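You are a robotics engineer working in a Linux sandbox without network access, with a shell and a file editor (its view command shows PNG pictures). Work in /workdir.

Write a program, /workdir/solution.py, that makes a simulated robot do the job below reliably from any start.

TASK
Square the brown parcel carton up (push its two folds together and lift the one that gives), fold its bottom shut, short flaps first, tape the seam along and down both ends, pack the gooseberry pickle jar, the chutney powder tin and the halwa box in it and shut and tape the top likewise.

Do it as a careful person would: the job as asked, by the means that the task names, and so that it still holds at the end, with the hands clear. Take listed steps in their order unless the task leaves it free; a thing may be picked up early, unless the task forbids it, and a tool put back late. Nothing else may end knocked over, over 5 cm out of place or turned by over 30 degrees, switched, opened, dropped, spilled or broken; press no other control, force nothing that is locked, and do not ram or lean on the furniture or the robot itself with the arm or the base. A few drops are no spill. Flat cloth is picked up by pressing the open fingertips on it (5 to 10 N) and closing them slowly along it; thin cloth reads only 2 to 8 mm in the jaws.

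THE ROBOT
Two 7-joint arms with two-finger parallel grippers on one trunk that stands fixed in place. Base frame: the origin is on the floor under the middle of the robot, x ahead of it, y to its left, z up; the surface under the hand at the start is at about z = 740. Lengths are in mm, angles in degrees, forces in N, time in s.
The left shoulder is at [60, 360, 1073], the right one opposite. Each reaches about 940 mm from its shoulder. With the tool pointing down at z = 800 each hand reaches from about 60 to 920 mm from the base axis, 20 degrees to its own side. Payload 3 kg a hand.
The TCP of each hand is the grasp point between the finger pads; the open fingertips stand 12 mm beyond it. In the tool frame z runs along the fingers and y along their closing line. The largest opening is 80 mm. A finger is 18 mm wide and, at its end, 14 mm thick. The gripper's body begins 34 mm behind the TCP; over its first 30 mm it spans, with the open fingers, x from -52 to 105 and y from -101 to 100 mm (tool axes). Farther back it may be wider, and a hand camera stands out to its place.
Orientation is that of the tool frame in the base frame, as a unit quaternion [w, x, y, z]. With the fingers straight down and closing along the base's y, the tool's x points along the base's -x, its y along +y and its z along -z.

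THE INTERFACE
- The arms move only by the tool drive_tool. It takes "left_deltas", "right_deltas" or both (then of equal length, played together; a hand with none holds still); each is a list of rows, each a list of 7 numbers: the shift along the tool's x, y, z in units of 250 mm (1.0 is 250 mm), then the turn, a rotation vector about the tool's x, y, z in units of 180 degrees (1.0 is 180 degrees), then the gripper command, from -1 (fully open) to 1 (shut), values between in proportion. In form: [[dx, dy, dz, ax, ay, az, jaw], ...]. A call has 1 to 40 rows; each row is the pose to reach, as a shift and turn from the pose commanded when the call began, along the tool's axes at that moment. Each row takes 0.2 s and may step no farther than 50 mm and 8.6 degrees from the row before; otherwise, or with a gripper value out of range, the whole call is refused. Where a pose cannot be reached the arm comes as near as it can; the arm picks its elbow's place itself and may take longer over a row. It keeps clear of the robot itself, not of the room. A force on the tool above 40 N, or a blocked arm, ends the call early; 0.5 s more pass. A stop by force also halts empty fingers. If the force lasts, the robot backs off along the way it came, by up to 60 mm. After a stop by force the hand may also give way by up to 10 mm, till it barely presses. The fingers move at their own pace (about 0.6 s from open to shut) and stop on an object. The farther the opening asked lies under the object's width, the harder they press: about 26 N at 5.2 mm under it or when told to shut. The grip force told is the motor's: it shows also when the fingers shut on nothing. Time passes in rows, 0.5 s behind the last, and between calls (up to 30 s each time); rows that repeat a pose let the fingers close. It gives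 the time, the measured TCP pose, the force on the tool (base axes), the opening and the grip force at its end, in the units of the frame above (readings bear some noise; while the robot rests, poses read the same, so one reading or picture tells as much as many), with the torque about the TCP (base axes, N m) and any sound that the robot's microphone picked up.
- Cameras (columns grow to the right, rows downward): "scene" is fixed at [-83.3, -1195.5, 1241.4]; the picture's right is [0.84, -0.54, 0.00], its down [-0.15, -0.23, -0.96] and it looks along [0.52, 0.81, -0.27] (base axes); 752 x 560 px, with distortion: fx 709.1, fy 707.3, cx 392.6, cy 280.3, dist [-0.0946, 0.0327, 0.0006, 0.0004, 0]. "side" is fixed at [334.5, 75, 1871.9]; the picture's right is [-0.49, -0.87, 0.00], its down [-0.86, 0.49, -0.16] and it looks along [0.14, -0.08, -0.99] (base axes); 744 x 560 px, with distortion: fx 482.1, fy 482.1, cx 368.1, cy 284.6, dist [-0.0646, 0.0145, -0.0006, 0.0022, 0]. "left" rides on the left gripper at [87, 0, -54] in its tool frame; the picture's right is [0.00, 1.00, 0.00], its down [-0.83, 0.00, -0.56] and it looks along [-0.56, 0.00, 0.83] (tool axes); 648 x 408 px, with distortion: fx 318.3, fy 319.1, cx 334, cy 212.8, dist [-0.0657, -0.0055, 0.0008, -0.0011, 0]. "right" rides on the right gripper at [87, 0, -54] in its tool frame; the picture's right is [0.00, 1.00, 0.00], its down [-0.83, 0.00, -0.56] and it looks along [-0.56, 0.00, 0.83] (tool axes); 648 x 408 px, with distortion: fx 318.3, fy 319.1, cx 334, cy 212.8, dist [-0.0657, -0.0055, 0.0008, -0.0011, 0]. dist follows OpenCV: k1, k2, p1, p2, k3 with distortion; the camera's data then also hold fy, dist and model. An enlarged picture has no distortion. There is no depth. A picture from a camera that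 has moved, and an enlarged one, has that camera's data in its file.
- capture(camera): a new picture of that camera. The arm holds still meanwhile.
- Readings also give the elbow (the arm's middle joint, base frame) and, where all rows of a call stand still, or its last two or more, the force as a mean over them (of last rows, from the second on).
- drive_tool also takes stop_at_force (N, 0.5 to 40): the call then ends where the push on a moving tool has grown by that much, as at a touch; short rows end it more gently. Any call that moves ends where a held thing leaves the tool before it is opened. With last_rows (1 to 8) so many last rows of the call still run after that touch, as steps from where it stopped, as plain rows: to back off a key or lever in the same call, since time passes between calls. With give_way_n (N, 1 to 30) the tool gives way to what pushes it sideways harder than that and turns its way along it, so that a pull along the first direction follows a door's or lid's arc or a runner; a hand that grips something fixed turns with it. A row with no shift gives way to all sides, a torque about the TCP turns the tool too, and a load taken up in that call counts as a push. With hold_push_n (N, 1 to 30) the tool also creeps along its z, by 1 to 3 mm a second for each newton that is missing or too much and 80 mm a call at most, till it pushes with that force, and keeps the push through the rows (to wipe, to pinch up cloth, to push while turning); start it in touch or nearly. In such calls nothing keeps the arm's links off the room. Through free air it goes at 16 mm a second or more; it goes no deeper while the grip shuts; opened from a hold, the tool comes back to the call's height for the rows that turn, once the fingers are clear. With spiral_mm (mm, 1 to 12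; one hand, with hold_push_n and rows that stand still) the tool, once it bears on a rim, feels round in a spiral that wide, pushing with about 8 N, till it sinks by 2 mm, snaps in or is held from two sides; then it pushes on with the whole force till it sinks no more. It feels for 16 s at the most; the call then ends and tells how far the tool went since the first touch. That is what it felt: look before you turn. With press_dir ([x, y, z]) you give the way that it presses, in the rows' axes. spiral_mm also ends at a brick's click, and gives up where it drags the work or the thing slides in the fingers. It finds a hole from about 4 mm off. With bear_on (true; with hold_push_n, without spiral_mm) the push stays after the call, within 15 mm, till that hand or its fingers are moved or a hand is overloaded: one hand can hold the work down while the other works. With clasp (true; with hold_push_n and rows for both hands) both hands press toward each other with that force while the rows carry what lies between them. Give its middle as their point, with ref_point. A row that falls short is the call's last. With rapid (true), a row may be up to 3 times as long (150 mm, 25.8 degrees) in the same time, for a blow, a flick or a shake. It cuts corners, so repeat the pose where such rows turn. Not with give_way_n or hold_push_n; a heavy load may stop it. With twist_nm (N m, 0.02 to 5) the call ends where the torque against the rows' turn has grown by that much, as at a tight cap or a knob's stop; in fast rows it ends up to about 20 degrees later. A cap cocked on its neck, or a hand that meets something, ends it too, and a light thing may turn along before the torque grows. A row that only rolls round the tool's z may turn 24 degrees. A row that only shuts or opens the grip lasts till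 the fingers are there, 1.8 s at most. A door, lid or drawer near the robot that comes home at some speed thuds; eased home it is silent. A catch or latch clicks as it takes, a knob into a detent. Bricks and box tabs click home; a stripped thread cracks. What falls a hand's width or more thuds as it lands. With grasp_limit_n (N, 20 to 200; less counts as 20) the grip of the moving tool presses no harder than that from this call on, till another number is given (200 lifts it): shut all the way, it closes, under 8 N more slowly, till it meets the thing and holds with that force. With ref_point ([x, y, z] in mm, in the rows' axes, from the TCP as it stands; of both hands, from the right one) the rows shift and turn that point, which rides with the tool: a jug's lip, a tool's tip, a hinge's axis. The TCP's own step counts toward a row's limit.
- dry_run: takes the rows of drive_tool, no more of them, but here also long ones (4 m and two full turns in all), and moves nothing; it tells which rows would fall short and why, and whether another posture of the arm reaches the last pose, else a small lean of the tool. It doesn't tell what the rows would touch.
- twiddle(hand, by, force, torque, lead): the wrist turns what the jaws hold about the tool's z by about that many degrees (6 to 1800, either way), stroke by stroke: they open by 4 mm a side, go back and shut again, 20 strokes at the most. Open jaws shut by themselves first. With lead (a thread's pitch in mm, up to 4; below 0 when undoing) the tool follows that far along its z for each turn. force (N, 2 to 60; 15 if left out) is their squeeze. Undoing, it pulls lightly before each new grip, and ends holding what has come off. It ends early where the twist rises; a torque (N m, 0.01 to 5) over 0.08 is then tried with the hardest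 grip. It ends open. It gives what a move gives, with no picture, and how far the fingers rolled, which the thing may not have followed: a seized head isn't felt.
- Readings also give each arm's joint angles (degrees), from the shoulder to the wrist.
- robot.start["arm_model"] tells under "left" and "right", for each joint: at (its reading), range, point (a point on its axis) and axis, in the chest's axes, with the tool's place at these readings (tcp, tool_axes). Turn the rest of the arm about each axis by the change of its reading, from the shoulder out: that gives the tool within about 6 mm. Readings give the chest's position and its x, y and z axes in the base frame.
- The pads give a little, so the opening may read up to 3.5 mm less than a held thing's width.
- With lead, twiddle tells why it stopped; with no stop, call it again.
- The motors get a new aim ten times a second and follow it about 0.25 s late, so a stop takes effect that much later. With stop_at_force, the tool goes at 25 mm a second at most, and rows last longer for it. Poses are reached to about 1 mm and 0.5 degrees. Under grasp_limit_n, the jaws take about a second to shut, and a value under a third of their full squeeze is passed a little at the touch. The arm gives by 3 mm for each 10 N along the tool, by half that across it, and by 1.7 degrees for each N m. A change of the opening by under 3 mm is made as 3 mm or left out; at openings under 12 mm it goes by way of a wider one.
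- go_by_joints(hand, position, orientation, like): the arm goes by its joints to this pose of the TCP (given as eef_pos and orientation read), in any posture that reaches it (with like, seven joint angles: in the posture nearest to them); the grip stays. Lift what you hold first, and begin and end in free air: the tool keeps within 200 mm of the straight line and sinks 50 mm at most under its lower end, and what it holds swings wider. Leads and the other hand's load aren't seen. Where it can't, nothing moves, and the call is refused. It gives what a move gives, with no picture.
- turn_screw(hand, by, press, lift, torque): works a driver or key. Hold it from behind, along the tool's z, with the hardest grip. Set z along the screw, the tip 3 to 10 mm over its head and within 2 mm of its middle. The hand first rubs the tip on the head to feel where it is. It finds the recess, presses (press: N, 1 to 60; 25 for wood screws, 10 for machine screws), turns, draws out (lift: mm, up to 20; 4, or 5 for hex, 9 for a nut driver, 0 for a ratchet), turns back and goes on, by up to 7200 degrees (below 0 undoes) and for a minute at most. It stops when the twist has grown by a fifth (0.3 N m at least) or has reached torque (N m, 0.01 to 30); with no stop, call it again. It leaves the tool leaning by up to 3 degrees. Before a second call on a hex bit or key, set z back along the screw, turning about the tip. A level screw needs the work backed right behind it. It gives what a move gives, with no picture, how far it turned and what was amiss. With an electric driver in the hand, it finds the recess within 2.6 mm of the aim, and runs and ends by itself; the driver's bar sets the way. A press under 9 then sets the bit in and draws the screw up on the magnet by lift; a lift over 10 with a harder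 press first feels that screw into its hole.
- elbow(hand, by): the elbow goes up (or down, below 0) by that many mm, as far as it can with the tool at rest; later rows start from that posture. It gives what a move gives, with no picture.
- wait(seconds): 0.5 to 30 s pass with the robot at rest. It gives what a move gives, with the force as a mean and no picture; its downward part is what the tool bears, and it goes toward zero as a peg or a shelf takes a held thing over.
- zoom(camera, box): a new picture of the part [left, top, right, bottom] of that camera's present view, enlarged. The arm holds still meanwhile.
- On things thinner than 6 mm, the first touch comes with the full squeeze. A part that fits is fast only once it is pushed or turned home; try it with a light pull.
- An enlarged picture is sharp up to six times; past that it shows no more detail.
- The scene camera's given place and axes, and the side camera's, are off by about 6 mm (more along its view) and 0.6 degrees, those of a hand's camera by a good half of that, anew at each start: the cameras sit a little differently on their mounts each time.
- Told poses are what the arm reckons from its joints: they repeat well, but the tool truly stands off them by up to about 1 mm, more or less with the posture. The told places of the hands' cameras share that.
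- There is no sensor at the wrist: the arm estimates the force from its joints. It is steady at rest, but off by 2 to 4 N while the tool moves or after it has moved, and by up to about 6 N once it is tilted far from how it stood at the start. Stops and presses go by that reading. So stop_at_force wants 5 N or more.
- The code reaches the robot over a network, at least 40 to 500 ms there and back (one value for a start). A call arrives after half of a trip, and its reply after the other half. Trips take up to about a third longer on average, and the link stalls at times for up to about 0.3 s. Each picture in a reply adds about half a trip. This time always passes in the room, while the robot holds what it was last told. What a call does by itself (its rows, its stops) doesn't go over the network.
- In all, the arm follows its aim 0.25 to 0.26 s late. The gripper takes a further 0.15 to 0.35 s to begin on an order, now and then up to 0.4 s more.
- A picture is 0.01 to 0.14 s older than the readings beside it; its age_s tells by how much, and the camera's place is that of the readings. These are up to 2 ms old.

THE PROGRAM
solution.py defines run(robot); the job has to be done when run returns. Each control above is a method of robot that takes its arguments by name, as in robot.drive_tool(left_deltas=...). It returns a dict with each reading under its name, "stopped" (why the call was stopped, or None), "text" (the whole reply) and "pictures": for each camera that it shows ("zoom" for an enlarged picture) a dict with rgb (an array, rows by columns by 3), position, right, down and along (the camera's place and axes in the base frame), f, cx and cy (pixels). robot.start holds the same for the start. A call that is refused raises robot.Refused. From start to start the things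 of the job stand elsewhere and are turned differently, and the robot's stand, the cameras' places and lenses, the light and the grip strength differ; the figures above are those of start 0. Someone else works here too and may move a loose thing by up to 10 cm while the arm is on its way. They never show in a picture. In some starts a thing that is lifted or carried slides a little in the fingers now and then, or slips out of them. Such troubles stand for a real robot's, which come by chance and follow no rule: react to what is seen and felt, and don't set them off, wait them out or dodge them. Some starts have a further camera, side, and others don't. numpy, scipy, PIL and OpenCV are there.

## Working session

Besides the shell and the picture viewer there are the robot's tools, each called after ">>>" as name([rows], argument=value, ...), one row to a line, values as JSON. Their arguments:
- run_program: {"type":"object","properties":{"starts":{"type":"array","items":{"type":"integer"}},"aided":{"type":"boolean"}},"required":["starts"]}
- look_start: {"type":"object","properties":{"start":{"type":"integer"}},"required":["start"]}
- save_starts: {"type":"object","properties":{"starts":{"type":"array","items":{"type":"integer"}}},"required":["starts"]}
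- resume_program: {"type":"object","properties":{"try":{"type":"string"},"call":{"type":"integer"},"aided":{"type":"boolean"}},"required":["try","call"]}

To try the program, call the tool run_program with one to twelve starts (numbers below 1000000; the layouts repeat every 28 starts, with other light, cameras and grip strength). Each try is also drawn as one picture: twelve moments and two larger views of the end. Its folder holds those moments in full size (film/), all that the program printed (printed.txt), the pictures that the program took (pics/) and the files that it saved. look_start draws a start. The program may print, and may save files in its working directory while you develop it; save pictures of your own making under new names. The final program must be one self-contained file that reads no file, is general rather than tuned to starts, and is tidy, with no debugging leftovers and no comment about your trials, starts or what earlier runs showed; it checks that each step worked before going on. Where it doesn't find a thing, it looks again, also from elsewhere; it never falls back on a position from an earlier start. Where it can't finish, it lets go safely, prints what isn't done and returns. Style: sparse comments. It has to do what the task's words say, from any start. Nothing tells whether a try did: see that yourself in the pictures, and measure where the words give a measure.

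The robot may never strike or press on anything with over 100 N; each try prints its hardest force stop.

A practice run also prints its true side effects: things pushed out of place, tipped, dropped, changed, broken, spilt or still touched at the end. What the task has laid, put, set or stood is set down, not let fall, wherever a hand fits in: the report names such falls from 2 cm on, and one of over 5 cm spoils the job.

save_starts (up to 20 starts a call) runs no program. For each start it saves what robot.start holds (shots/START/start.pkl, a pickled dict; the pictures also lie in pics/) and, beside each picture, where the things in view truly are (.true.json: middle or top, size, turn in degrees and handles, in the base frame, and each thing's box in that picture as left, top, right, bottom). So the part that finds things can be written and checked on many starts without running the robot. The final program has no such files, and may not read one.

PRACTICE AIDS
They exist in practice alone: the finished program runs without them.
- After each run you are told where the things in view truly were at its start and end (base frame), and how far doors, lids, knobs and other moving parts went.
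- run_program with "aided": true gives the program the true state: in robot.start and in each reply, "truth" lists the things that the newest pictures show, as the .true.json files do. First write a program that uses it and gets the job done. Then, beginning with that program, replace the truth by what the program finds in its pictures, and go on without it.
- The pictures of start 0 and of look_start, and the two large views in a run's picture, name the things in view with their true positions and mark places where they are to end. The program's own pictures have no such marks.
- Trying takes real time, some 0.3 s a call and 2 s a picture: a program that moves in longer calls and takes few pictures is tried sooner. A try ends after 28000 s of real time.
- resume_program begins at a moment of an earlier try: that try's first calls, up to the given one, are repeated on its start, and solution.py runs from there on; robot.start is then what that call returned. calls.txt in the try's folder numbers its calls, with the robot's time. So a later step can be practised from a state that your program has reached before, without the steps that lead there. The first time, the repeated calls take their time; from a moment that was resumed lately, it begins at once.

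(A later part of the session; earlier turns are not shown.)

View /workdir/runs/125_start138/film.png

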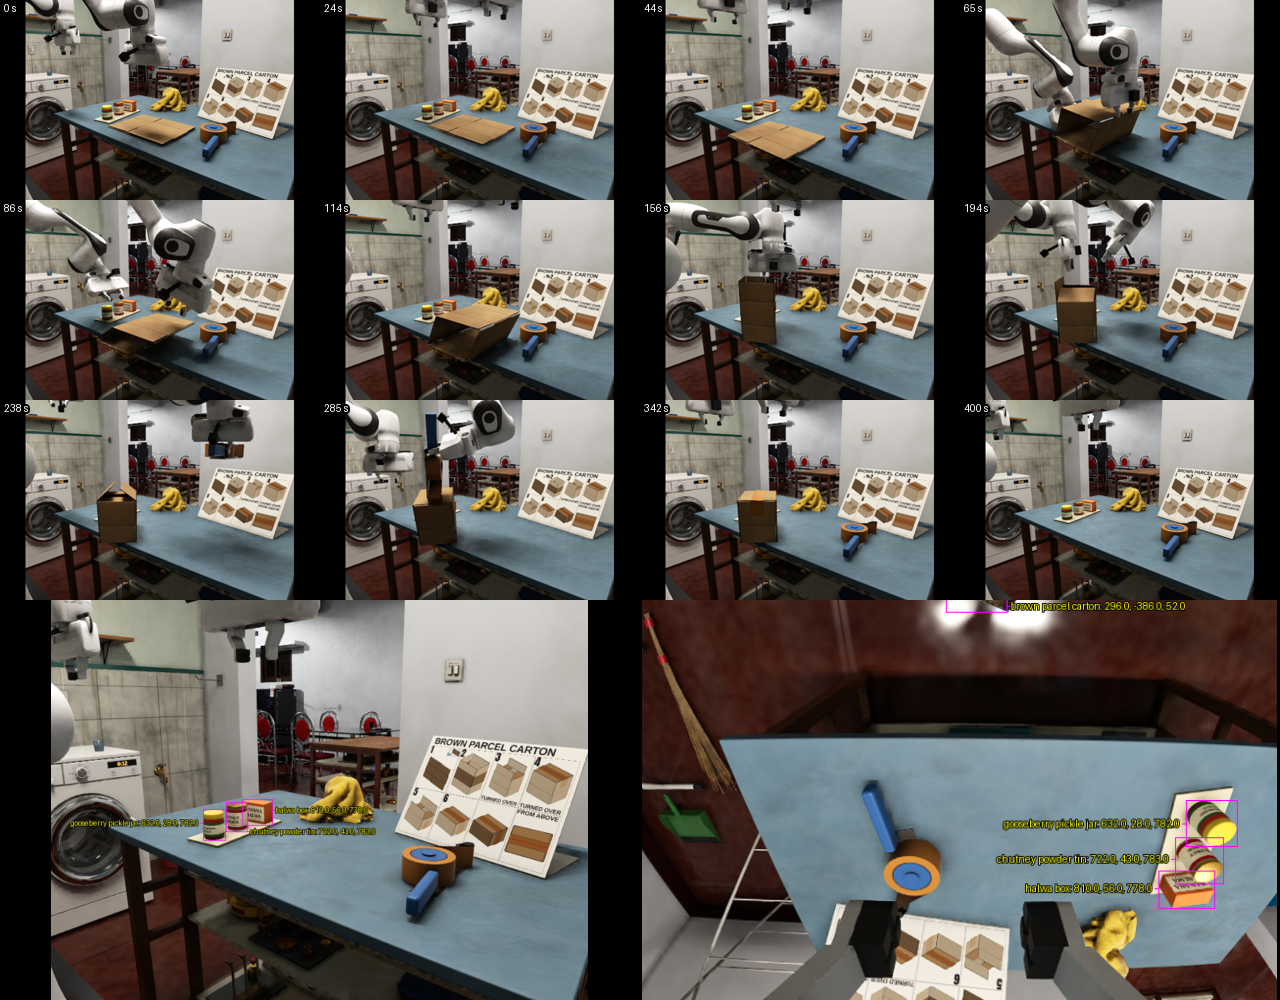

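```bash
cd /workdir; cat p/50_job.py
```

```text
# ---------------------------------------------------------------- the job

# Where each item goes in the carton (s, n), the heading of the hand's camera from e, and the hand's lean.
PLACES = {HALWA: (0, 0, -119, 0), JAR: (63, -10, 180, 20), TIN: (-63, 10, 0, 20)}
HANDLE, ROLL = (18, 26), (45, 62)  # the openings that tell that this part of the gun is in the fingers
ELSEWHERE = (0, 0), (-90, -60), (-60, 110), (110, 0), (0, 160), (-180, 40)  # where to look for an item that has gone
TRIES = 7


class Job:
    def __init__(self, robot):
        self.ground, self.carton_map = Ground(), Ground()
        self.rig = Rig(robot, self.ground)
        self.eyes = Eyes(self.rig, self.ground)
        self.carton = self.expected = self.work = self.turning = self.gun = self.gun_home = self.parking = None
        self.items, self.stands, self.rests, self.views, self.hold, self.parked = {}, [], {}, [], Hold(), False

    def steps(self):
        """Each step's name, its action, and the test of what is seen afterwards."""
        def shutting(end):
            return [(f'fold the short {end} flaps', self.fold_short, lambda: min(self.carton.short) > 20 and self.carton.angle > 78),
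                    (f'fold the long {end} flaps', self.fold_long, lambda: min(self.carton.long) > 28),
                    (f'tape the {end}', self.tape, self.is_taped),
                    ('lay the tape gun aside', self.park_gun, lambda: self.parked)]

        return [('find the things', self.find_things, lambda: self.work is not None),
                ('push the carton open', self.push_open, lambda: self.carton.angle > 20),
                ('square the carton', self.square, lambda: self.carton.angle > 52),
                ('stand the carton on its top', self.stand_up, lambda: self.carton.standing),
                *shutting('bottom'),
                ('turn the carton over', self.turn_over, lambda: self.carton.shut),
                ('stand the carton on its bottom', self.stand_up, lambda: self.carton.standing),
                ('spread the top flaps', self.spread, lambda: max(self.carton.long) < -35),
                *((f'pack the {name}', functools.partial(self.pack, name), functools.partial(self.is_packed, name)) for name in ITEMS),
                *shutting('top')]

    def perform(self, action, test):
        for _ in range(TRIES):
            carton = self.carton
            if carton and carton.standing and carton.angle > 78 and not carton.spot.near(self.work, 25, 7):
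                self.attempt(self.recentre)
            self.attempt(action)
            if test():
                return
        raise Failed(f'it did not work in {TRIES} tries')

    def attempt(self, action):
        try:
            action()
        except Blocked as mishap:
            print('Interrupted:', mishap)
            self.free_hands()
        if self.carton:
            self.look()

    def free_hands(self):
        """Withdraw, and put back what the hands still hold."""
        for _ in range(3):
            self.rig.withdraw()
            with contextlib.suppress(Blocked):
                for hand in HANDS:
                    if self.rig.load[hand] is not None:
                        self.put_back(hand)
                return

    def put_back(self, hand):
        pose, opening = self.rests[hand]
        above = [key(**{hand: shifted(pose, UP * z)}, step=30) for z in (330, 25, 0)]
        self.rig.enter(above, self.carton.spot)
        self.rig.follow(above[1:2])
        self.lower(hand, pose)
        self.release(hand, opening)

    def lower(self, hand, pose):
        """Lower what the hand holds to the pose or till it touches, and tell whether it is down."""
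        self.rig.follow([key(**{hand: pose}, step=5)], stop_at_force=11)
        return self.rig.pose(hand)[0][2] < pose[0][2] + 14

    def release(self, hand, opening, back=UP):
        pose, self.rig.load[hand] = jaws(self.rig.aim[hand], opening), None
        way = [key(**{hand: pose})] * 3 + [key(**{hand: shifted(pose, 50 * back)}, step=15)]
        self.rig.follow(way + [key(**{hand: shifted(pose, 50 * back + UP * (140 if hand == 'left' else 200))})], grasp_limit_n=200)

    def expect(self, **changes):
        self.expected = dataclasses.replace(self.carton, **changes)

    def view_from(self, viewpoint, spot):
        try:
            self.rig.enter([viewpoint(spot)], spot)
        except Blocked:
            self.rig.withdraw()
        self.views += self.eyes.take()

    def look(self):
        """Find the carton, either as expected or as it was: from above, and failing that from elsewhere."""
        guesses = [carton for carton in (self.expected, self.carton) if carton]
        self.expected, self.views = None, []
        for viewpoint in (perch_key, near_key, lambda spot: survey_key(400)):
            self.view_from(viewpoint, guesses[0].middle())
            found = self.eyes.carton(self.views, guesses)
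            if found:
                self.carton = found
                return
        raise Failed('the carton is not to be seen')

    def do(self, way, sequel=()):
        """Follow the way, in postures that also suit its sequel."""
        self.rig.enter([*way, *sequel], self.carton.middle())
        self.rig.follow(way[1:])

    def find_things(self):
        rig, eyes = self.rig, self.eyes
        for x in (330, 400, 270):
            rig.follow([survey_key(x)])
            views = eyes.take()
            guess = eyes.seek_carton(views, Carton(Spot(550, -120, 280)), 260, 88)
            for viewpoint in (near_key, perch_key):
                rig.follow([viewpoint(guess.middle())])
                views += eyes.take()
            carton, agreeing = eyes.fit_carton(views, guess, calibrate=True)
            gun, self.items = eyes.gun(views, Spot(580, -480, 0), 240, range(-48, 73, 8), 0.3), eyes.items(views)
            if agreeing > 0.85 and gun and len(self.items) == len(ITEMS):
                eyes.map_table(views, carton, gun.spot, self.items)
                self.carton, self.gun, self.parking, self.work = carton, gun.spot, gun.spot, choose_work(self.ground)
                self.stands = [item.spot for item in self.items.values()]
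                return
        raise Failed('the carton, the tape gun or an item is not to be seen')

    def push_open(self):
        for _ in range(3):
            route = choose_squaring(self.ground, self.carton.spot, self.work)
            if route[-1].near(route[0], 6, 2):
                break
            self.expect(spot=route[-1])
            approach, touch, slide, retreat = dragging_way(route)
            self.do(approach, slide + retreat)
            self.rig.follow(touch, stop_at_force=10)
            self.rig.follow(slide, hold_push_n=15)
            self.rig.follow(retreat)
            self.look()
        self.expect(spot=self.carton.spot.moved(60), angle=40)
        self.do(opening_way(self.carton.spot))

    def square(self):
        self.expect(spot=self.carton.spot.moved(75), angle=62)
        self.do(bending_way(self.carton.spot, self.carton.angle))

    def stand_up(self):
        tube, angle = self.carton.spot, self.carton.angle
        by = choose_slide(self.ground, tube, angle, self.carton.shut)
        if by > 10:
            self.expect(spot=tube.moved(-by))
            self.do(sliding_way(tube, angle, by, 2 if self.carton.shut else 45))
            self.look()
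        self.expect(spot=self.work, standing=True, angle=max(72, self.carton.angle))
        self.do(standing_way(self.carton.spot, self.carton.angle, self.work, self.carton.foot))

    def recentre(self):
        self.expect(spot=self.work)
        self.do(nudging_way(self.carton.spot, self.work, self.carton.hinge - 20, 48, 3))

    def fold_short(self):
        self.expect(angle=87, short=(55, 55))
        approach, press, retreat = creasing_way(self.carton.spot, self.carton.shut, self.carton.short)
        self.do(approach, press + retreat)
        # The flaps jam until they have drawn the carton square, so they are worked in.
        for force in (16, 18, 20, 22, 24):
            self.rig.follow(press, stop_at_force=force)
            if all(self.rig.pose(h)[0][2] < press[-1][h][0][2] + (15 if self.carton.shut else 7) for h in HANDS):
                break
            self.rig.follow(retreat[:1] + approach[-1:])
        self.rig.follow(retreat)

    def fold_long(self):
        self.expect(long=(46, 46))
        self.do(folding_way(self.carton.spot, self.carton.hinge, self.carton.long))

    def find_gun(self):
        """Bring the right hand over the gun, wherever it lies now, and turn it back if it has fallen over."""
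        wider = []
        for _ in range(TRIES + 3):
            self.rig.enter([over_gun(self.gun)] + sum(gripping_way(self.gun), []), self.carton.spot)
            close = self.eyes.take(['right'])
            gun = self.eyes.gun(close + wider, self.gun, 112, self.gun.yaw + np.arange(-72, 73, 8), 0.4 if wider else 0.65)
            wider = [] if gun else self.seek_gun(close)
            if gun:
                near, self.gun = gun.spot.near(self.gun, 30, 15), gun.spot
                self.ground.mark('gun', 58, gun_outlines(self.gun))
                if near and not gun.fallen:
                    return
                if near:
                    self.right_gun(functools.partial(flipping_way, self.gun), HANDLE)
        raise Failed('the tape gun is not to be seen')

    def seek_gun(self, close):
        """Look for the gun over the whole table, and tip it over if it stands on edge. Returns the new views that still hold."""
        wider = []
        for x in (330, 420):
            self.rig.enter([survey_key(x)], Spot(x, -100, 0))
            wider += self.eyes.take()
        for least in (0.55, 0.25):
            if gun := self.eyes.gun(close + wider, self.gun, 320, range(0, 360, 12), least):
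                self.gun = gun.spot
                break
            if on_edge := self.eyes.gun_on_edge(close + wider, self.gun):
                self.gun = on_edge[0]
                self.right_gun(functools.partial(tipping_way, *on_edge), ROLL)
                return []
        return wider

    def raise_gun(self, way, widths):
        """Take the gun and follow the rest of the way; tell whether that has worked."""
        approach, descend, grip, lift = way
        try:
            self.rig.follow(approach)
            if self.rig.follow(descend, stop_at_force=15) and self.rig.follow(grip) and widths[0] < self.rig.opening('right') < widths[1]:
                return self.rig.follow(lift)
        except Blocked as mishap:
            print('Interrupted:', mishap)
        self.rig.withdraw()
        return False

    def right_gun(self, way_of, widths):
        """Lay a fallen gun at its place again, by that form of the way which suits the arm best."""
        def worth(way):
            return max((found[0] for found in self.rig.postures('right', tracks(sum(way, []))['right'], False)), default=-math.inf)

        way = max((way_of(self.parking, camera, roll) for camera in (-1, 1) for roll in (-1, 1)), key=worth)
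        self.rig.enter(sum(way, []), self.carton.spot)
        if self.raise_gun(way, widths):
            self.release('right', min(80, widths[1] + 30), -self.rig.aim['right'][1][:, 2])
            self.gun = self.parking

    def take_gun(self):
        for _ in range(TRIES):
            self.find_gun()
            self.gun_home, self.hold = self.gun_home or self.gun, Hold()
            if self.raise_gun(gripping_way(self.gun), HANDLE):
                self.rig.load['right'] = GUN
                return
        raise Failed('the tape gun cannot be gripped')

    def lay_tape(self):
        """One pass with the gun; the sound of the tape coming off the roll tells that it sticks."""
        rig, box, top = self.rig, self.carton.spot, self.carton.hinge + 6

        def way(stage):
            return taping_way(box, top, self.hold)[stage]

        def dab(depth):
            """The grip bears little steady push across the gun, so the tape is dabbed onto the near wall."""
            rig.follow(way(('near', depth))[:1])
            ripped = rig.hears('rip', way(('near', depth))[1:], rapid=True)
            self.hold.along, self.hold.tilt = self.hold.along + 0.8, self.hold.tilt - 0.3
            self.note(depth)  #dev
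            return ripped

        def roll(stage, normal, level, force):
            """Press the roller against the face with this normal, and correct the hold by where they meet."""
            ripped = rig.hears('rip', way(stage), hold_push_n=force, press_dir=(rig.aim['right'][1].T @ -normal).tolist())
            miss = (self.hold.place(rig.pose('right'))[0] - box.at(0, 0, top)) @ normal - level
            self.note(stage)  #dev
            if abs(miss) > 20:
                raise Blocked('the roller has missed the carton')
            self.hold.along += miss
            return ripped

        rig.enter(sum(taping_way(box, top, self.hold).values(), []), box, afresh=True)
        self.hold = self.eyes.hold(self.eyes.take(['left'])[0], rig.pose('right')) or self.hold
        self.note('show')  #dev
        rig.follow(way('hold'))
        rig.follow(way('land'), stop_at_force=22)
        if not any(dab(WALL_DEPTHS[-1]) for _ in range(4)):
            raise Blocked('the tape does not stick')
        for depth in WALL_DEPTHS[-2::-1]:
            dab(depth)
        rig.follow(way('over'))
        roll('begin', UP, 10, 9)
        rig.follow(way('let go'))
        roll('along', UP, 10, 9)
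        rig.follow(way('round'))
        rig.follow(way('land again'), stop_at_force=20)
        rig.follow(way('close in'))
        for stage in (('far', depth) for depth in WALL_DEPTHS):
            for force in (6, 7.5, 9):
                if roll(stage, box.e, 114, force):
                    break
        if not rig.hears('snap', way('cut')):
            print('The tape was not heard to part.')
        rig.follow(way('clear'))

    def tape(self):
        self.take_gun()
        self.parking, self.parked = self.gun_home, False
        if not self.carton.shut:
            self.turning = choose_turning(self.ground, self.carton.spot)
            self.parking = choose_parking(self.ground, self.gun_home, swept(turning_way(self.carton.spot, self.turning)))
        try:
            self.lay_tape()
        finally:
            self.book_parking()
        self.expect(short=(90, 90), long=(90, 90))
        self.put_back('right')

    def book_parking(self):
        self.gun, self.rests['right'] = self.parking, (gun_pose(self.parking, 0, self.hold), 56)
        self.ground.mark('gun', 58, gun_outlines(self.gun))

    def park_gun(self):
        """See where the gun has come to lie, and move it if that is not its place."""
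        self.find_gun()
        self.parked = self.gun.near(self.parking, 25, 15)
        if not self.parked:
            self.take_gun()
            self.book_parking()
            self.put_back('right')

    def is_taped(self):
        self.view_from(ends_key, self.carton.spot)
        return min(self.carton.long) > 75 and self.eyes.taped(self.views, self.carton)

    def turn_over(self):
        self.expect(spot=self.turning.moved(0, 35), standing=False, shut=True, short=(0, 0), long=(0, 0))
        self.do(turning_way(self.carton.spot, self.turning))

    def spread(self):
        self.expect(long=(-58, -58))
        self.do(spreading_way(self.carton.spot))

    def find_item(self, name):
        """Bring the left hand over the item, wherever it is now."""
        others = [self.items[other].spot if other in self.items else self.place_of(other)
                  for other in ITEMS if other != name and KINDS[other].colour == KINDS[name].colour]
        spot, height, misses = self.items[name].spot, 150, 0
        for _ in range(2 * len(ELSEWHERE)):
            views = []
            for aside in (-45, 45):
                above = [key((spot.c + V(-height / 4, aside, 70 + height), DOWN, 80))]
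                self.rig.follow(above) if views else self.rig.enter(above, self.carton.spot)
                views += self.eyes.take(['left'])
            item = self.eyes.item(views, name, spot, height, others, 0.55) or self.eyes.fallen_item(views, name, spot, height, others)
            if item:
                self.items[name] = item
                self.ground.mark(name, item.top, [KINDS[name].outline(item.spot)])
                if item.spot.near(spot, 40, 180):
                    return item
                spot, height, misses = item.spot, 150, 0
            else:
                spot, height, misses = Spot(*self.items[name].spot.c[:2] + ELSEWHERE[misses % len(ELSEWHERE)], 0), 330, misses + 1
        raise Failed(f'the {name} is not to be seen')

    def place_of(self, name):
        s, n, facing, _ = PLACES[name]
        return Spot(*self.carton.spot.at(s, n)[:2], self.carton.spot.yaw + facing)

    def ease(self, way):
        """How well the left arm can follow a carrying way."""
        arm, poses = self.rig.arms['left'], [k['left'] for k in sum(way, [])]
        return min(arm.follow(arm.zero, poses)[1], 15) - 1.7 * np.linalg.norm(rotvec(poses[0][1].T @ poses[-1][1]))

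    def carry(self, name, way, width, back=UP):
        rig, (take, carry, down) = self.rig, way
        rig.enter(take + carry + down, self.carton.spot)
        rig.follow(take[1:], grasp_limit_n=20)
        if abs(rig.opening('left') - width + 2) > 6:
            raise Blocked(f'the {name} is not in the fingers')
        rig.load['left'], self.rests['left'] = ITEM, (take[-2]['left'], min(80, width + 15))
        rig.follow(carry)
        if not any(self.lower('left', down[0]['left']) for _ in range(3)):
            raise Blocked(f'the {name} does not go down')
        self.release('left', width + 9, back)

    def room(self, name, *ways):
        """How much room, up to what is enough, the hand has on these ways to and from the item."""
        solid = swept(sum(ways, []))
        return min(self.ground.clearance(solid, [name]), self.carton_map.clearance(solid), 8)

    def pick_up(self, name, spot):
        """Stand a fallen item up on the board; if it is hemmed in, bring it into the open first."""
        def stands(yaws):
            return [Spot(*stand.c[:2], yaw) for stand in self.stands for yaw in yaws]

        kind, room = KINDS[name], functools.partial(self.room, name)
        # The box is too long for the fingers, so it is stood on its end.
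        turns, across = ((-90, 90), kind.height) if name == HALWA else ((0,), kind.width)
        options = [(room(way[0], way[2]), way, stand, across) for stand in stands(range(-120, 61, 30)) for turn in turns
                   for way in (righting_way(Spot(*spot.c[:2], spot.yaw + turn), stand, lean) for lean in (35, 20, 5))]
        options += [(room(way[0], way[2], righting_way(stand, stand, 20)[0]) - 6, way, stand, kind.height)
                    for stand in stands(range(90, 271, 45))
                    for way in (freeing_way(spot, stand, lean, side) for lean in (35, 15) for side in (-1, 1))]
        options = sorted(options, key=lambda option: -option[0])[:70]
        _, way, stand, width = max(options, key=lambda option: 3 * option[0] + self.ease(option[1]))
        self.carry(name, way, width, -way[2][0]['left'][1][:, 2])
        self.items[name].spot = stand

    def pack(self, name):
        item, goal, lean, width = self.find_item(name), self.place_of(name), PLACES[name][3], KINDS[name].width
        for part, top, half_width in (('walls', 170, 74), ('flaps', 140, 125)):
            self.carton_map.mark(part, top, [rectangle(self.carton.spot, (-104, 104), (-half_width, half_width))])
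        if item.fallen:
            return self.pick_up(name, item.spot)
        yaws = range(0, 360, 20) if lean else (item.spot.yaw, item.spot.yaw + 180)
        ways = [packing_way(Spot(*item.spot.c[:2], yaw), item.top, width, goal, lean) for yaw in yaws]
        self.carry(name, max(ways, key=lambda way: 3 * self.room(name, way[0]) + self.ease(way)), width)

    def is_packed(self, name):
        if self.eyes.inside(self.views, name, self.place_of(name)):
            del self.items[name], self.ground.things[name]
        return name not in self.items


def run(robot):
    job = Job(robot)
    steps = job.steps()
    try:
        while steps:
            job.perform(*steps[0][1:])
            del steps[0]
    except Exception as failure:
        job.free_hands()
        print(f'Stopped: {failure}. Not done: ' + '; '.join(name for name, _, _ in steps))
    else:
        print('The carton is packed and taped.')
```

```bash
cd /workdir; cat p/35_ways.py
```

```text
# ---------------------------------------------------------------- ways

def dragging_way(route):
    """The right fingertips press on the flat carton and slide it along the route: (approach, touch, slide, retreat)."""
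    def on(spot, z, step=45, turn=8):
        return key(right=jaws(tip_at(spot.at(70, 0, z), frame(-UP, -spot.n)), 80), step=step, turn=turn)

    return ([on(route[0], 120), on(route[0], 22)], [on(route[0], 8, 1.5)],
            [on(spot, 12, 14, 3) for spot in route[:1] * 6 + route], [on(route[-1], 120)])


def opening_way(tube):
    """Both hands push the folds together and the right one lifts its fold."""
    def lifted(angle, shift):
        squeeze, lean = np.interp(angle, [8, 20], [6, 4]), np.clip(angle - 30, 8, 50)
        level = angle - math.degrees(18 * (sind(lean) - sind(8)) / 200)
        return key(heel_pose(tube, shift + squeeze - 100, np.interp(angle, [12, 26, 38], [0, 1.5, 4]), lean),
                   fold_pose(tube, shift - squeeze + 100 + 140 * cosd(level),
                             140 * sind(level) + np.interp(level, [2, 30, 90], [3, 4.5, 3])))

    def beside(out, left, right, step):
        return key(jaws(heel_pose(tube, -100 - out, left, 8), 50), jaws(fold_pose(tube, 240 + out, right), 50), step)

    way = [beside(12, 120, 120, 45), beside(12, 18, 18, 45), beside(12, 4, 8, 7),
           beside(12, 0, 6.5, 1.5), beside(1, 0, 6.5, 6), beside(-6, 0, 8, 2.5)]
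    way += [lifted(a, np.interp(a, [30, 70], [0, 60])) for a in np.linspace(4, 88, 35)]
    way += [lifted(a, 60) for a in np.linspace(85, 42, 13)]
    left, right = shifted(way[-1]['left'], -20 * tube.e), shifted(way[-1]['right'], 25 * tube.e)
    return way + [key(left, right, 9), key(shifted(left, UP * 250), shifted(right, UP * 170))]


def bending_way(tube, angle):
    """The right hand takes the raised corner on past square, so that the folds lose their set."""
    def behind(spot, a, out=0.0, z=3.5):
        return jaws(heel_pose(spot, min(-87, 13 * cosd(a) / sind(a) - 102) - out, z, 50), 50)

    way = [key(behind(tube, angle, 14, 140), jaws(straddle_pose(tube, angle, 80, 20, 12), 56)),
           key(behind(tube, angle, 14, 8), straddle_pose(tube, angle, 15, 20, 12)),
           key(behind(tube, angle, 3), straddle_pose(tube, angle, 4, 20, 12), 7)]
    for a in np.linspace(angle, 84, 20):
        moved = tube.moved(np.interp(a, [angle + 8, 84], [0, 75]))
        dz, ds = np.interp(a, [angle, 78, 84], [4, 3, 2]), np.interp(a, [50, 70], [-3, 0])
        way.append(key(behind(moved, a), straddle_pose(moved, a, dz, 20, ds)))
    heel = way[-1]['left']
    way += [key(right=straddle_pose(moved, a, dz, 20), step=1.3) for a, dz in ((86, -1), *[(88, -6.5)] * 8)]
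    way += [key(shifted(heel, tube.e * s + UP * z)) for s, z in ((-30, 10), (-60, 220), (-260, 260))]
    way += [key(right=straddle_pose(moved, a, np.interp(a, [90, 120], [-6.5, -2.5]), np.interp(a, [90, 110], [20, 0])))
            for a in np.linspace(91, 131, 15)]
    way += [key(right=straddle_pose(moved, a, np.interp(a, [60, 105, 120], [3, -3, -2]), 0)) for a in np.linspace(128, 60, 21)]
    return way + [key(right=straddle_pose(moved, 60, 150, 0))]


def sliding_way(tube, angle, by, give):
    """The right fingers push the lying carton to the left by its upper corner, which first yields by give."""
    def at(s, dz, step):
        return key(right=jaws(fold_pose(tube, 102 + 140 * cosd(angle) + s, 140 * sind(angle) + dz), 80), step=step)

    return [at(25, 120, 45), at(25, -15, 30), at(-by - give, -15, 12), at(20 - by, 0, 12), at(20 - by, 120, 45)]


def standing_way(tube, angle, goal, foot):
    """The left hand takes the lying carton by its upper near flap and stands it at goal."""
    height, start = 140 * sind(angle) + 7, tube.at(70 * cosd(angle))

    def grip(tilt, bend, t, lift, slide):
        turn = rot(UP, t * wrap(goal.yaw - tube.yaw)) @ rot(-tube.e, tilt)
        middle = start + (goal.c - start) * t + tube.n * slide + UP * (foot * sind(tilt) + height / 2 * cosd(tilt) + lift)
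        along = rot(-tube.e, bend) @ tube.n
        return middle + turn @ (UP * (height / 2 - 1.7) - tube.n * 51 - along * 48), turn @ frame(along, -tube.e)

    carry = [grip(8 + 82 * t, 27 * (1 - t), t, np.interp(t, [0, .3, 1], [0, 12, 15]), 9 * (1 - t)) for t in np.linspace(0, 1, 19)]
    around = grip(0, 0, 0, 0, 0)[0], carry[0][1]
    before, down = shifted(around, UP * 5 - tube.n * 55), shifted(carry[-1], -15 * UP)
    way = [key(jaws(shifted(before, UP * 130), 80)), key(before), key(around, step=20), key(jaws(around, 40)),
           key(jaws(carry[0], 30), step=8), key(jaws(carry[0], 0))]
    way += [key(pose, step=25) for pose in carry[1:]] + [key(down, step=4), key(jaws(down, 40))]
    return way + [key(shifted(down, UP * z - goal.e * s), step=30) for s, z in ((15, 30), (70, 90))]


def creasing_way(box, shut, angles=(0, 0)):
    """Both hands fold the short flaps in: (approach, press, retreat).

    Until its bottom is shut the carton is skewed, and a finger of each hand stands beside a long flap to keep it from spinning.
    """
    hinge, reach, low, aside, opening = (99, 22, 30, 0, 0) if shut else (168, 28, 18, 44, 64)

    def at(inset, dz, slope, step=45, aslant=0):
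        insets = [inset + aslant * sind(min(0, angle)) for angle in angles]
        return pair(lambda side: jaws(crease_pose(box, side, hinge, insets[side > 0], dz, slope, aside), opening), step)

    return ([at(-32, 120, 55, 45, 70), at(-32, 35, 37, 45, 70), at(-12, 35, 30, 10),
             at(0, 35, low + 4, 6), at(12, 32, low + 2, 6), at(reach - 4, 26, low, 6)],
            [at(reach, 16, low, 5), at(reach, -8, low, 5)],
            [at(reach - 4, 30, low, 12), at(-5, 45, 30, 15), at(-32, 120, 55)])


def folding_way(box, hinge, angles):
    """The left hand keeps the short flaps down while the right folds the far flap, then folds the near one."""
    def push(side, lean):
        def at(angle, reach, lean, x, back=0, out=0, dz=0):
            return jaws(shifted(flap_pose(box, side, hinge + 4, angle, reach, lean, x, back), side * box.n * out + UP * dz), 30)

        if angles[side > 0] < -12:
            before = [at(-75, 70, 15, -9, 14, 14, 130), at(-75, 70, 15, -9, 14, 14), at(-50, 70, 15, -9, 14), at(-25, 70, 15, -9, 14),
                      at(-8, 70, 25, -9, 2), at(10, 70, lean, -3)]
        else:
            before = [at(0, 70, lean, 3, 0, 30, 70), at(0, 70, lean, 3, 0, 22), at(0, 70, lean, 3), at(15, 70, lean, 0)]
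        stroke = [at(30, 70, lean, -2), at(45, 70, lean, -3), at(60, 46, lean, 9), at(75, 35, lean, 9), at(90, 28, lean, 9, dz=-4)]
        return before[:2], before[2:] + stroke, [at(60, 35, lean, 9), at(40, 45, lean, -9, 0, 20, 90)]

    def keeper(z, n=-28):
        return jaws(keeper_pose(box, hinge + z, n, 6), 80)

    far, near = push(1, 40), push(-1, 38)
    way = [key(keeper(110), far[0][0]), key(keeper(48)), key(keeper(-8), step=12), key(right=far[0][1])]
    way += [key(right=pose, step=9, turn=4) for pose in far[1]]
    way += [key(keeper(40), step=20), key(keeper(95, -45))] + [key(pose) for pose in near[0]]
    way += [key(pose, step=9, turn=4) for pose in near[1] + near[1][-1:] * 15]
    return way + [key(near[2][0], far[2][0], 12), key(near[2][1], far[2][1], 30)]


def gun_pose(gun, lift=0.0, hold=Hold()):
    """Right hand holding the gun where it lies on its side."""
    return gun.at(144 - hold.along, -17.5, 29 - hold.above + lift), rot(UP, gun.yaw) @ hold.tool


def over_gun(gun):
    return key(right=jaws(gun_pose(gun.moved(-60), 220, Hold(0)), 60))


def gripping_way(gun):
    """The fingers slide along the handle up to the roll, which keeps the gun from swivelling: (approach, descend, grip, lift)."""
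    def at(s, lift, opening, step=45):
        return key(right=jaws(gun_pose(gun.moved(s), lift), opening), step=step)

    return ([at(-16, 55, 60)], [at(-16, 0, 60, 5)], [*[at(-16, 0, 30)] * 4, at(4, 0, 30, 4), at(4, 0, 0)],
            [at(4, 30, 0, 8), at(0, 330, 0, 25)])


def tipping_way(foot, pitch, goal, camera, roll):
    """A gun that stands on the rim of its roll is taken by the roll's top, brought beside goal and tipped onto its plate.

    camera and roll are 1 or -1. The parts are those of gripping_way.
    """
    def at(spot, tilt=0, out=0, lift=0, opening=0, step=18):
        along, turn = rot(spot.n, pitch - 8) @ UP, rot(spot.e, tilt)
        grip = spot.at(0, -29, lift) + turn @ (spot.n * 29 + UP * 50 + along * (34 + out))
        return key(right=(grip, turn @ frame(-along, camera * spot.e), opening), step=step)

    end, turn = goal.moved(36, 90), (goal.yaw - foot.yaw) % 360 - 360 * (roll < 0)
    carry = [at(Spot(*(foot.c + t * (end.c - foot.c))[:2], foot.yaw + t * turn), lift=12) for t in np.linspace(0, 1, 7)]
    return ([at(foot, 0, out, 0, 80, 45) for out in (180, 60)], [at(foot, opening=80, step=5)], [at(foot)],
            carry + [at(end, tilt, lift=3, step=8) for tilt in range(0, 46, 9)])


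def flipping_way(gun, goal, camera, roll):
    """A fallen gun is raised by its handle's end till it hangs, turned, and trailed down onto its plate at goal.

    It swivels in the fingers meanwhile. camera and roll are 1 or -1. The parts are those of gripping_way.
    """
    def at(spot, angle, lean, side, lift=0, opening=0, step=18):
        R = frame(spot.e * sind(lean) - UP * cosd(lean), side * spot.e)
        return key(right=(spot.at(152 - 280 * cosd(angle), 0, 280 * sind(angle) + lift), R, opening), step=step)

    start, end = gun.moved(0, 17.5), goal.moved(0, -17.5)
    turn = (goal.yaw + 180 - gun.yaw) % 360 - 360 * (roll < 0)
    hanging = [Spot(*end.at(-60)[:2] - 152 * heading(yaw)[:2], yaw) for yaw in gun.yaw + np.linspace(0, turn, 7)]
    lean = 45 if camera < 0 else 33
    flip = [at(start, angle, 20, camera) for angle in range(10, 71, 10)] + [at(spot, 90, 0, camera, 40, step=30) for spot in hanging]
    flip += [at(end.moved(0.6 * angle - 14), angle, lean, -camera, 35 if angle > 80 else 2) for angle in np.linspace(86, 6, 11)]
    return ([at(start, 6, 20, camera, lift, 60, 45) for lift in (200, 55)], [at(start, 6, 20, camera, 0, 60, 5)],
            [at(start, 6, 20, camera)], flip)


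WALL_DEPTHS = (10, 26, 42)  # where the tape is pressed onto an end wall, below the edge


def taping_way(box, top, hold):
    """The left hand holds the flaps while the gun goes up one end, along the seam and down the other, in stages."""
    def roller(s, z, pitch, step=45, turn=8, n=0):
        return key(right=roller_pose(box, hold, s, top + z, pitch, n), step=step, turn=turn)

    def holder(s, z, n=0, step=45, opening=54):
        return key(jaws(seam_pose(box, s, top + z, 12 * (s < 0), n), opening), step=step)

    passing, facing = np.interp(box.c[0], [450, 590], [-70, -170]), heading(box.yaw + 15)
    showing = roller(130, 90, 30, n=passing)['right']
    watching = showing[0] - facing * 200 + UP * 110, frame(facing * sind(35) - UP * cosd(35), -facing), 76
    return {
        'show': [key(watching, showing)],
        'hold': [holder(-400, 300 - top, -200), roller(-150, 90, 20, n=passing), roller(-150, -43, 20, 30), holder(-200, 180, -260),
                 holder(20, 100, -180, 45, 76), holder(40, 58, -90, 45, 76),
                 holder(40, 52, 0, 25, 76), holder(70, 34, 0, 10, 76)],
        # The fingers close as they descend, so that they keep their places on the turning flaps.
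        'land': [holder(70, 44 * cosd(a) - 1, 0, 3, 144 - 88 * sind(a)) for a in range(50, 91, 8)] + [holder(70, -5, 0, 2)],
        **{('near', z): [roller(-150, -z, 20, 15), roller(-101, -z, 4, turn=17), roller(-101, -z, 4), roller(-125, -z, 12)]
           for z in WALL_DEPTHS[::-1]},
        'over': [roller(-120, 18, 14, 12), roller(-96, 18, 10, 12), roller(-96, 12, 10, 6)],
        'begin': [roller(-96, 10, 10), roller(-93, 10, 10, 1), roller(-70, 10, 8, 5)],
        'let go': [holder(70, 20, 0, 12), holder(70, 28, -110, 30), holder(-20, 50, -205)],
        'along': [roller(20, 10, 12, 5), roller(96, 10, 18, 5)],
        'round': [roller(104, 16, 25, 6), roller(120, 12, 50, 20), roller(122, -9, 82, 20), holder(-70, 25, -130), holder(-70, 15, 0, 30)],
        'land again': [holder(-70, -5, 0, 2.5)],
        'close in': [roller(116, -9, 82, 6)],
        **{('far', z): [roller(114, -z, 82, 4)] * 3 for z in WALL_DEPTHS},
        'cut': [roller(128, -43, 80, 8), roller(165, -40, 40, 12), roller(250, -35, 15, 12)],
        'clear': [holder(-70, 40, 0, 20), key(holder(-70, 200, -120)['left'], roller(250, 210 - top, 15)['right'])],
    }


def nudging_way(box, goal, z, slope, squeeze):
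    """Both hands slide the standing carton to goal by its end walls."""
    def at(spot, squeeze, z, step):
        return pair(lambda side: jaws(nudge_pose(spot, side, squeeze, z, slope), 70), step, 3)

    return ([at(box, -35, z + 120, 45), at(box, -20, z, 45)] + [at(spot, squeeze, z, 9) for spot in route_between(box, goal)]
            + [at(goal, -15, z, 9), at(goal, -35, z + 120, 30)])


def turning_way(box, goal):
    """Both hands turn the upturned carton to goal, clasp its ends and roll it onto its far side."""
    def clasp(tilt, lift, squeeze, step=8):
        return pair(lambda side: jaws(clasp_pose(goal, side, tilt, lift, squeeze), 26), step, 5 if step < 20 else 8)

    way = nudging_way(box, goal, 150, 66, 0)[:-1]
    way += [clasp(0, 0, -20, 45), clasp(0, 0, -3), clasp(0, 0, 4, 3)] + [clasp(tilt, 12, 4) for tilt in np.linspace(0, 90, 13)]
    return way + [clasp(90, 0, 4, 5), clasp(90, 0, -25, 15), clasp(90, 200, -50, 45)]


def spreading_way(box):
    """Both hands bend the long top flaps outwards, out of the way of the packing."""
    def at(angle, out=0, dz=0, step=9):
        return pair(lambda side: jaws(spread_pose(box, side, angle, out, dz), 50), step)

    return ([at(0, 30, 90, 45), at(0, -18, 35, 45), at(0, -18, 15, 15), at(0, -8, 0, 15)]
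            + [at(a) for a in (*range(0, 120, 10), 118, 100, 80, 60, 45)] + [at(45, 0, 130, 45)])


def item_pose(spot, z, lean):
    """Left hand over an item, its camera towards spot.e and leaning that way; at full stretch it also leans back."""
    away = spot.c - V(60, 360, TABLE)
    back = np.interp(np.linalg.norm(away) - 4 * lean, [770, 850], [0, 20])
    return spot.at(0, 0, z), rot(np.cross(away, UP), back) @ frame(-UP * cosd(lean) - spot.e * sind(lean), spot.e)


def carrying_way(grip, width, down, back=UP, aslant=0):
    """The left hand comes from the direction back, takes an item at one pose and brings it to another: (take, carry, set down)."""
    def high(pose, step, turn):
        return key((V(*pose[0][:2], TABLE + 265), pose[1]), step=step, turn=turn)

    clear, over = shifted(grip, 130 * back), (down[0], rot(UP, aslant) @ down[1])
    return ([key(jaws(shifted(clear, 40 * UP), min(80, width + 20))), key(clear), key(shifted(grip, 30 * back)),
             key(grip, step=10), key(jaws(grip, 0))],
            [key(shifted(grip, 20 * UP), step=10), key(clear, step=30), high(clear, 30, 8),
             high(over, 35, 6), key(shifted(over, 75 * UP), step=25)],
            [key(down)])


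def packing_way(spot, top, width, goal, lean):
    """The item is taken by its top. An upright hand goes into the carton aslant, to pass the edges of the short flaps."""
    depth, release, aslant = (4, 81, 0) if lean else (7, 67, -16)
    return carrying_way(item_pose(spot, top - depth, lean), width, item_pose(goal, release, lean), UP, aslant)


def righting_way(spot, stand, lean):
    """A fallen item is taken across, near the end that is to be on top, and stood up."""
    grip = item_pose(spot.moved(14), 33, lean)
    return carrying_way(grip, 60, (stand.at(0, 0, 53), rot(UP, stand.yaw - spot.yaw) @ rot(spot.n, -90) @ grip[1]), -grip[1][:, 2])


def freeing_way(spot, stand, lean, side):
    """A fallen item that lies against something is taken by its ends and laid down in the open."""
    grip = item_pose(Spot(*spot.c[:2], spot.yaw + 90 * side), 35, lean)
    return carrying_way(grip, 70, (stand.at(0, 0, 37), rot(UP, stand.yaw - spot.yaw) @ grip[1]), -grip[1][:, 2])


def survey_key(x):
    """Both cameras look over the table."""
    return pair(lambda side: (V(x, -100 - side * 310, TABLE + 420), DOWN))


def near_key(spot):
    """Both cameras look at the spot slantwise."""
    return pair(lambda side: (spot.c + V(-150, -side * 150, 330), frame(-UP, heading(180 + side * 45))))


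def ends_key(spot):
    """Each camera looks at an end wall of the standing carton."""
    return pair(lambda side: (spot.at(side * 215, 0, 300), frame(-UP * cosd(10) - side * spot.e * sind(10), side * spot.e)))


def perch_key(spot):
    """Both cameras look down at the spot, each from its own side."""
    return pair(lambda side: (spot.c + V(-83, -side * 190, 476), frame(-UP, -side * Y)))
```

```bash
cd /workdir; cat p/45_layout.py p/30_poses.py; tail -40 runs/125_start138/calls.txt | cut -c1-200
```

```text
# ---------------------------------------------------------------- choice of places

ORIGIN = Spot(0, 0, 0)
RIGHT_SHOULDER = np.array([(60, -360, 1073, 125), (60, -360, 973, 65), (60, -360, 873, 65)], float)


def swept(way, gun=False):
    """Spheres around the hands at all waypoints."""
    solids = {'left': HAND, 'right': np.vstack([HAND, GUN]) if gun else HAND}
    return np.vstack([placed(solids[h], k[h]) for k in way for h in HANDS if k[h]])


def moved_to(solid, spot):
    return placed(solid, (spot.c - TABLE * UP, rot(UP, spot.yaw)))


def short_of(value, wanted):
    return max(0.0, wanted - value) ** 2 / wanted


def wrist_room(tube, angle):
    """How far the left wrist stays from the right shoulder as it reaches for the lying carton."""
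    return gap(swept(standing_way(tube, angle, tube, 121)[:2]), RIGHT_SHOULDER)


def choose_work(ground):
    """Where the standing carton is folded, taped and packed."""
    foot = dotted(rectangle(ORIGIN, (-104, 104), (-74, 74)))
    skewed = dotted(np.array([ORIGIN.at(s * 102 + n * 26, n * 68) for s, n in ((-1, -1), (1, -1), (1, 1), (-1, 1))]))
    column = np.vstack([foot, skewed]) - V(0, 0, 100, 0)
    early = np.vstack([swept(spreading_way(ORIGIN)), swept(turning_way(ORIGIN, Spot(40, 0, 32))),
                       swept(sum(taping_way(ORIGIN, 174, Hold()).values(), []), gun=True)])
    late = np.vstack([swept(sum(creasing_way(ORIGIN, True), [])), swept(folding_way(ORIGIN, 99, (-58, -58))),
                      swept(sum(taping_way(ORIGIN, 106, Hold()).values(), []), gun=True)])

    def cost(spot, aside):
        x, y = spot.c[:2]
        room = min(ground.clearance(moved_to(early, spot), ['gun']), ground.clearance(moved_to(late, spot), ['gun', *ITEMS]))
        awkward = (0.06 * abs(x - 515) + 0.15 * max(0, -130 - y) + 0.2 * max(0, 335 - x - y)
                   + np.interp(x, [540, 590], [1, 5]) * (0.04 * abs(y - np.interp(x, [550, 590], [-70, -112])) + 0.4 * abs(aside)))
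        return (short_of(room, 25) + 2 * short_of(ground.clearance(moved_to(column, spot)), 15)
                + 0.3 * short_of(ground.support(moved_to(foot, spot)), 15) + awkward)

    # The farther off the carton stands, the more it has to be turned for the right hand to reach behind it.
    places = [(Spot(x, y, np.interp(x, [460, 500, 550, 590], [238, 232, 228, 226]) + aside), aside)
              for x in range(460, 591, 10) for y in range(-170, -39, 10) for aside in (-4, 0, 4)
              if (aside == 0 or 485 < x < 565) and math.hypot(x, y - 400) < 793]
    return min(places, key=lambda place: cost(*place))[0]


def choose_squaring(ground, flat, work):
    """The route along which the flat carton is slid to where there is room to square it and stand it up."""
    outline = dotted(rectangle(ORIGIN, (-102, 242), (-121, 121)), 3)
    base = dotted(rectangle(ORIGIN, (-100, 240), (-51, 51)))
    hands = swept(opening_way(ORIGIN) + bending_way(ORIGIN.moved(60), 40))
    lying = dotted(rectangle(ORIGIN, (-100, 130), (-121, 121)), 3)
    at_present = min(ground.clearance(moved_to(outline, flat)), 12)

    def at_rest(spot):
        x, y = spot.c[:2]
        carried = min(ground.clearance(moved_to(lying, s)) for s in [spot.moved(135)] + route_between(spot.moved(60), work, count=3)[:2])
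        shift = np.linalg.norm(spot.c - flat.c) + 2 * abs(wrap(spot.yaw - flat.yaw))
        awkward = (max(0, 470 - x) + max(0, x - 620) + max(0, y - 10) + max(0, np.interp(x, [500, 600], [-170, -110]) - y)
                   + 3 * max(0, abs(wrap(spot.yaw - 266)) - 5))
        return (short_of(min(ground.clearance(moved_to(hands, spot)), carried), 25) + 0.25 * awkward
                + 3 * short_of(ground.support(moved_to(base, spot)), 12) + 0.02 * shift + 3 * (shift > 0))

    def on_the_way(route):
        return 3 * max(0, at_present - min(ground.clearance(moved_to(outline, s)) for s in route))

    spots = [flat] + [Spot(x, y, yaw) for x in range(440, 681, 15) for y in range(-200, 41, 10) for yaw in (256, 262, 270, 276)]
    rated = sorted(((at_rest(spot), spot) for spot in spots), key=lambda r: r[0])[:150]
    routes = [(cost, route_between(flat, spot, lag, 13)) for cost, spot in rated for lag in (1, 2.5, 0.4)]
    return min(routes, key=lambda r: r[0] + on_the_way(r[1]))[1]


def choose_slide(ground, tube, angle, shut):
    """How far the lying carton is slid to the left before the left hand takes it."""
    def wanted(by):
        front = dotted(rectangle(tube.moved(-by), (-110, -90), (-121, 52 if shut else 121)), 3)
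        return wrist_room(tube.moved(-by), angle) < (45 if by else 35) and ground.clearance(front) > 15

    return next((by for by in range(0, 300, 5) if not wanted(by)), 300)


def choose_turning(ground, work):
    """Where the carton is turned over. Near the robot, the right wrist has to be turned away from its shoulder."""
    def cost(spot):
        awkward = 0.2 * abs(spot.yaw - 263) + 1.2 * max(0, 264 + (460 - spot.c[0]) / 4 - spot.yaw)
        return (short_of(ground.clearance(swept(turning_way(work, spot)), ['gun']), 25) + short_of(wrist_room(spot.moved(0, 35), 90), 50)
                + 0.04 * np.linalg.norm(spot.c - work.c) + awkward)

    return min((Spot(*work.at(s, n)[:2], yaw) for s in range(-40, 81, 15) for n in (-20, 0, 20) for yaw in (257, 263, 269)), key=cost)


def choose_parking(ground, home, busy):
    """A place for the gun, as near its own as can be, that is clear of the solid busy."""
    def cost(spot):
        trial = Ground()
        trial.mark('gun', 58, gun_outlines(spot))
        outline = dotted(rectangle(spot, (-100, 154), (-63, 63)))
        return (short_of(trial.clearance(busy), 25) + 3 * short_of(min(ground.support(outline), ground.clearance(outline, ['gun'])), 15)
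                + 0.03 * np.linalg.norm(spot.c - home.c))

    return min((Spot(*home.c[:2] + V(dx, dy), home.yaw) for dx in range(-60, 61, 30) for dy in range(0, -241, -20)), key=cost)
# ---------------------------------------------------------------- hand poses

def heel_pose(tube, s, z, lean):
    """Left fingertips against the left fold of the lying carton."""
    R = frame(tube.e * sind(lean) - UP * cosd(lean), tube.e)
    return tip_at(tube.at(s, 0, z + 18 * sind(lean)), R, 9)


def fold_pose(tube, s, z):
    """Right fingertips against the right fold of the lying carton."""
    return tip_at(tube.at(s, 0, z), frame(-UP, -tube.e), 9)


def straddle_pose(tube, angle, dz, lean, ds=0.0):
    """Right hand with one finger on the lying carton's upper wall and one beside its corner."""
    R = frame(-tube.e * sind(lean) - UP * cosd(lean), -tube.n)
    return tip_at(tube.at(50 + 140 * cosd(angle) + ds, 0, 7 + 140 * sind(angle) + dz), R, 0, 28)


def crease_pose(box, side, hinge, inset, dz, slope, aside):
    """Fingertips on a short flap, inset from its hinge."""
    R = frame(-side * box.e * cosd(slope) - UP * sind(slope), UP)
    return tip_at(box.at(side * (101.7 - inset), side * aside, hinge + dz), R, -9)


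def keeper_pose(box, z, n=-28.0, lean=0.0):
    """Left hand with one finger on each short flap."""
    return tip_at(box.at(0, n, z), frame(box.n * sind(lean) - UP * cosd(lean), -box.n))


def flap_pose(box, side, hinge, angle, reach, lean, x, back=0.0):
    """The fingers touch a long flap that is folded in by angle, reach from its hinge, at x and back from their ends."""
    R = frame(-side * box.n * sind(lean) - UP * cosd(lean), side * box.n)
    inset, z = reach * sind(angle) - 1.8 * cosd(angle), reach * cosd(angle) + 1.8 * sind(angle)
    return tip_at(box.at(0, side * (71.7 - inset), hinge + z) + R[:, 2] * back, R, x)


def spread_pose(box, side, angle, out=0.0, dz=0.0):
    """Fingertips on the inner face of a long top flap that is folded out by angle."""
    lean = np.interp(angle, [10, 65], [24, 6])
    R = frame(-side * box.n * sind(lean) - UP * cosd(lean), side * box.n)
    edge, back = (9, 14) if angle < 90 + lean else (-9, 30)
    slope = max(lean, angle)
    n = 71.7 + 70 * sind(angle) - back * sind(slope) - 1.8 * cosd(angle) + out
    z = 103 + 70 * cosd(angle) - back * cosd(slope) + 1.8 * sind(angle) + dz
    return tip_at(box.at(0, side * n, z), R, edge)


def seam_pose(box, s, z, lean=0.0, n=0.0):
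    """Left hand with one finger on each long flap."""
    return tip_at(box.at(s, n, z), frame(box.e * sind(lean) - UP * cosd(lean), box.e))


def clasp_pose(box, side, tilt, lift=0.0, squeeze=0.0):
    """Fingertips on an end wall of the upturned carton, which has rolled away by tilt."""
    roll, up = rot(box.e, -tilt), rot(box.e, 50) @ UP
    R = frame(-side * box.e * cosd(12) - up * sind(12), up)
    middle = box.at(0, 0, 87 * cosd(tilt) + 73.3 * sind(tilt) + lift)
    return middle + roll @ (side * box.e * (103.5 - squeeze) - box.n * 38 + UP * 58 - R @ V(9, 0, 12)), roll @ R


def nudge_pose(box, side, squeeze, z, slope):
    """Open fingertips against an end wall."""
    return tip_at(box.at(side * (103.5 - squeeze), 0, z), frame(-side * box.e * cosd(slope) - UP * sind(slope), UP), 9)


@dataclasses.dataclass
class Hold:
    """How the gun sits in the hand: the fingers' tilt against the roll's axis, and the roller's place along and above them."""
    tilt: float = 18.4
    along: float = 173.0
    above: float = 0.0

    @property
    def tool(self):
        return frame(V(sind(self.tilt), 0, -cosd(self.tilt)), -X)

    @property
    def roller(self):
        return V(self.along, -33, self.above)

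    def place(self, pose):
        """The roller's middle and the gun's axes with the hand at this pose."""
        axes = pose[1] @ self.tool.T
        return pose[0] + axes @ self.roller, axes


def roller_pose(box, hold, s, z, pitch, n=0.0):
    """Right hand holding the gun with its roller across the seam; pitch 0 has the handle above the roller."""
    x = -UP * cosd(pitch) - box.e * sind(pitch)
    gun = np.column_stack([x, np.cross(box.n, x), box.n])
    return box.at(s, n, z) - gun @ hold.roller, gun @ hold.tool


129 319.3 s dry_run
130 324.7 s drive_tool
131 325.8 s wait
132 325.9 s capture
133 326.1 s capture
134 326.8 s dry_run
135 330.6 s drive_tool
136 331.7 s wait
137 331.8 s capture
138 331.9 s capture
139 332.2 s dry_run
140 335.8 s drive_tool
141 336.9 s wait
142 337.0 s capture
143 337.2 s dry_run
144 340.4 s drive_tool
145 341.5 s wait
146 341.6 s capture
147 341.8 s capture
148 342.5 s dry_run
149 350.5 s drive_tool
150 359.9 s drive_tool
151 368.1 s drive_tool
152 368.2 s dry_run
153 375.0 s drive_tool
154 376.1 s wait
155 376.3 s capture
156 376.4 s capture
157 378.2 s dry_run
158 380.5 s drive_tool
159 381.6 s wait
160 381.7 s capture
161 381.9 s capture
162 386.9 s dry_run
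163 389.3 s drive_tool
164 390.4 s wait
165 390.6 s capture
166 390.7 s capture
167 399.2 s drive_tool
168 400.0 s drive_tool
```

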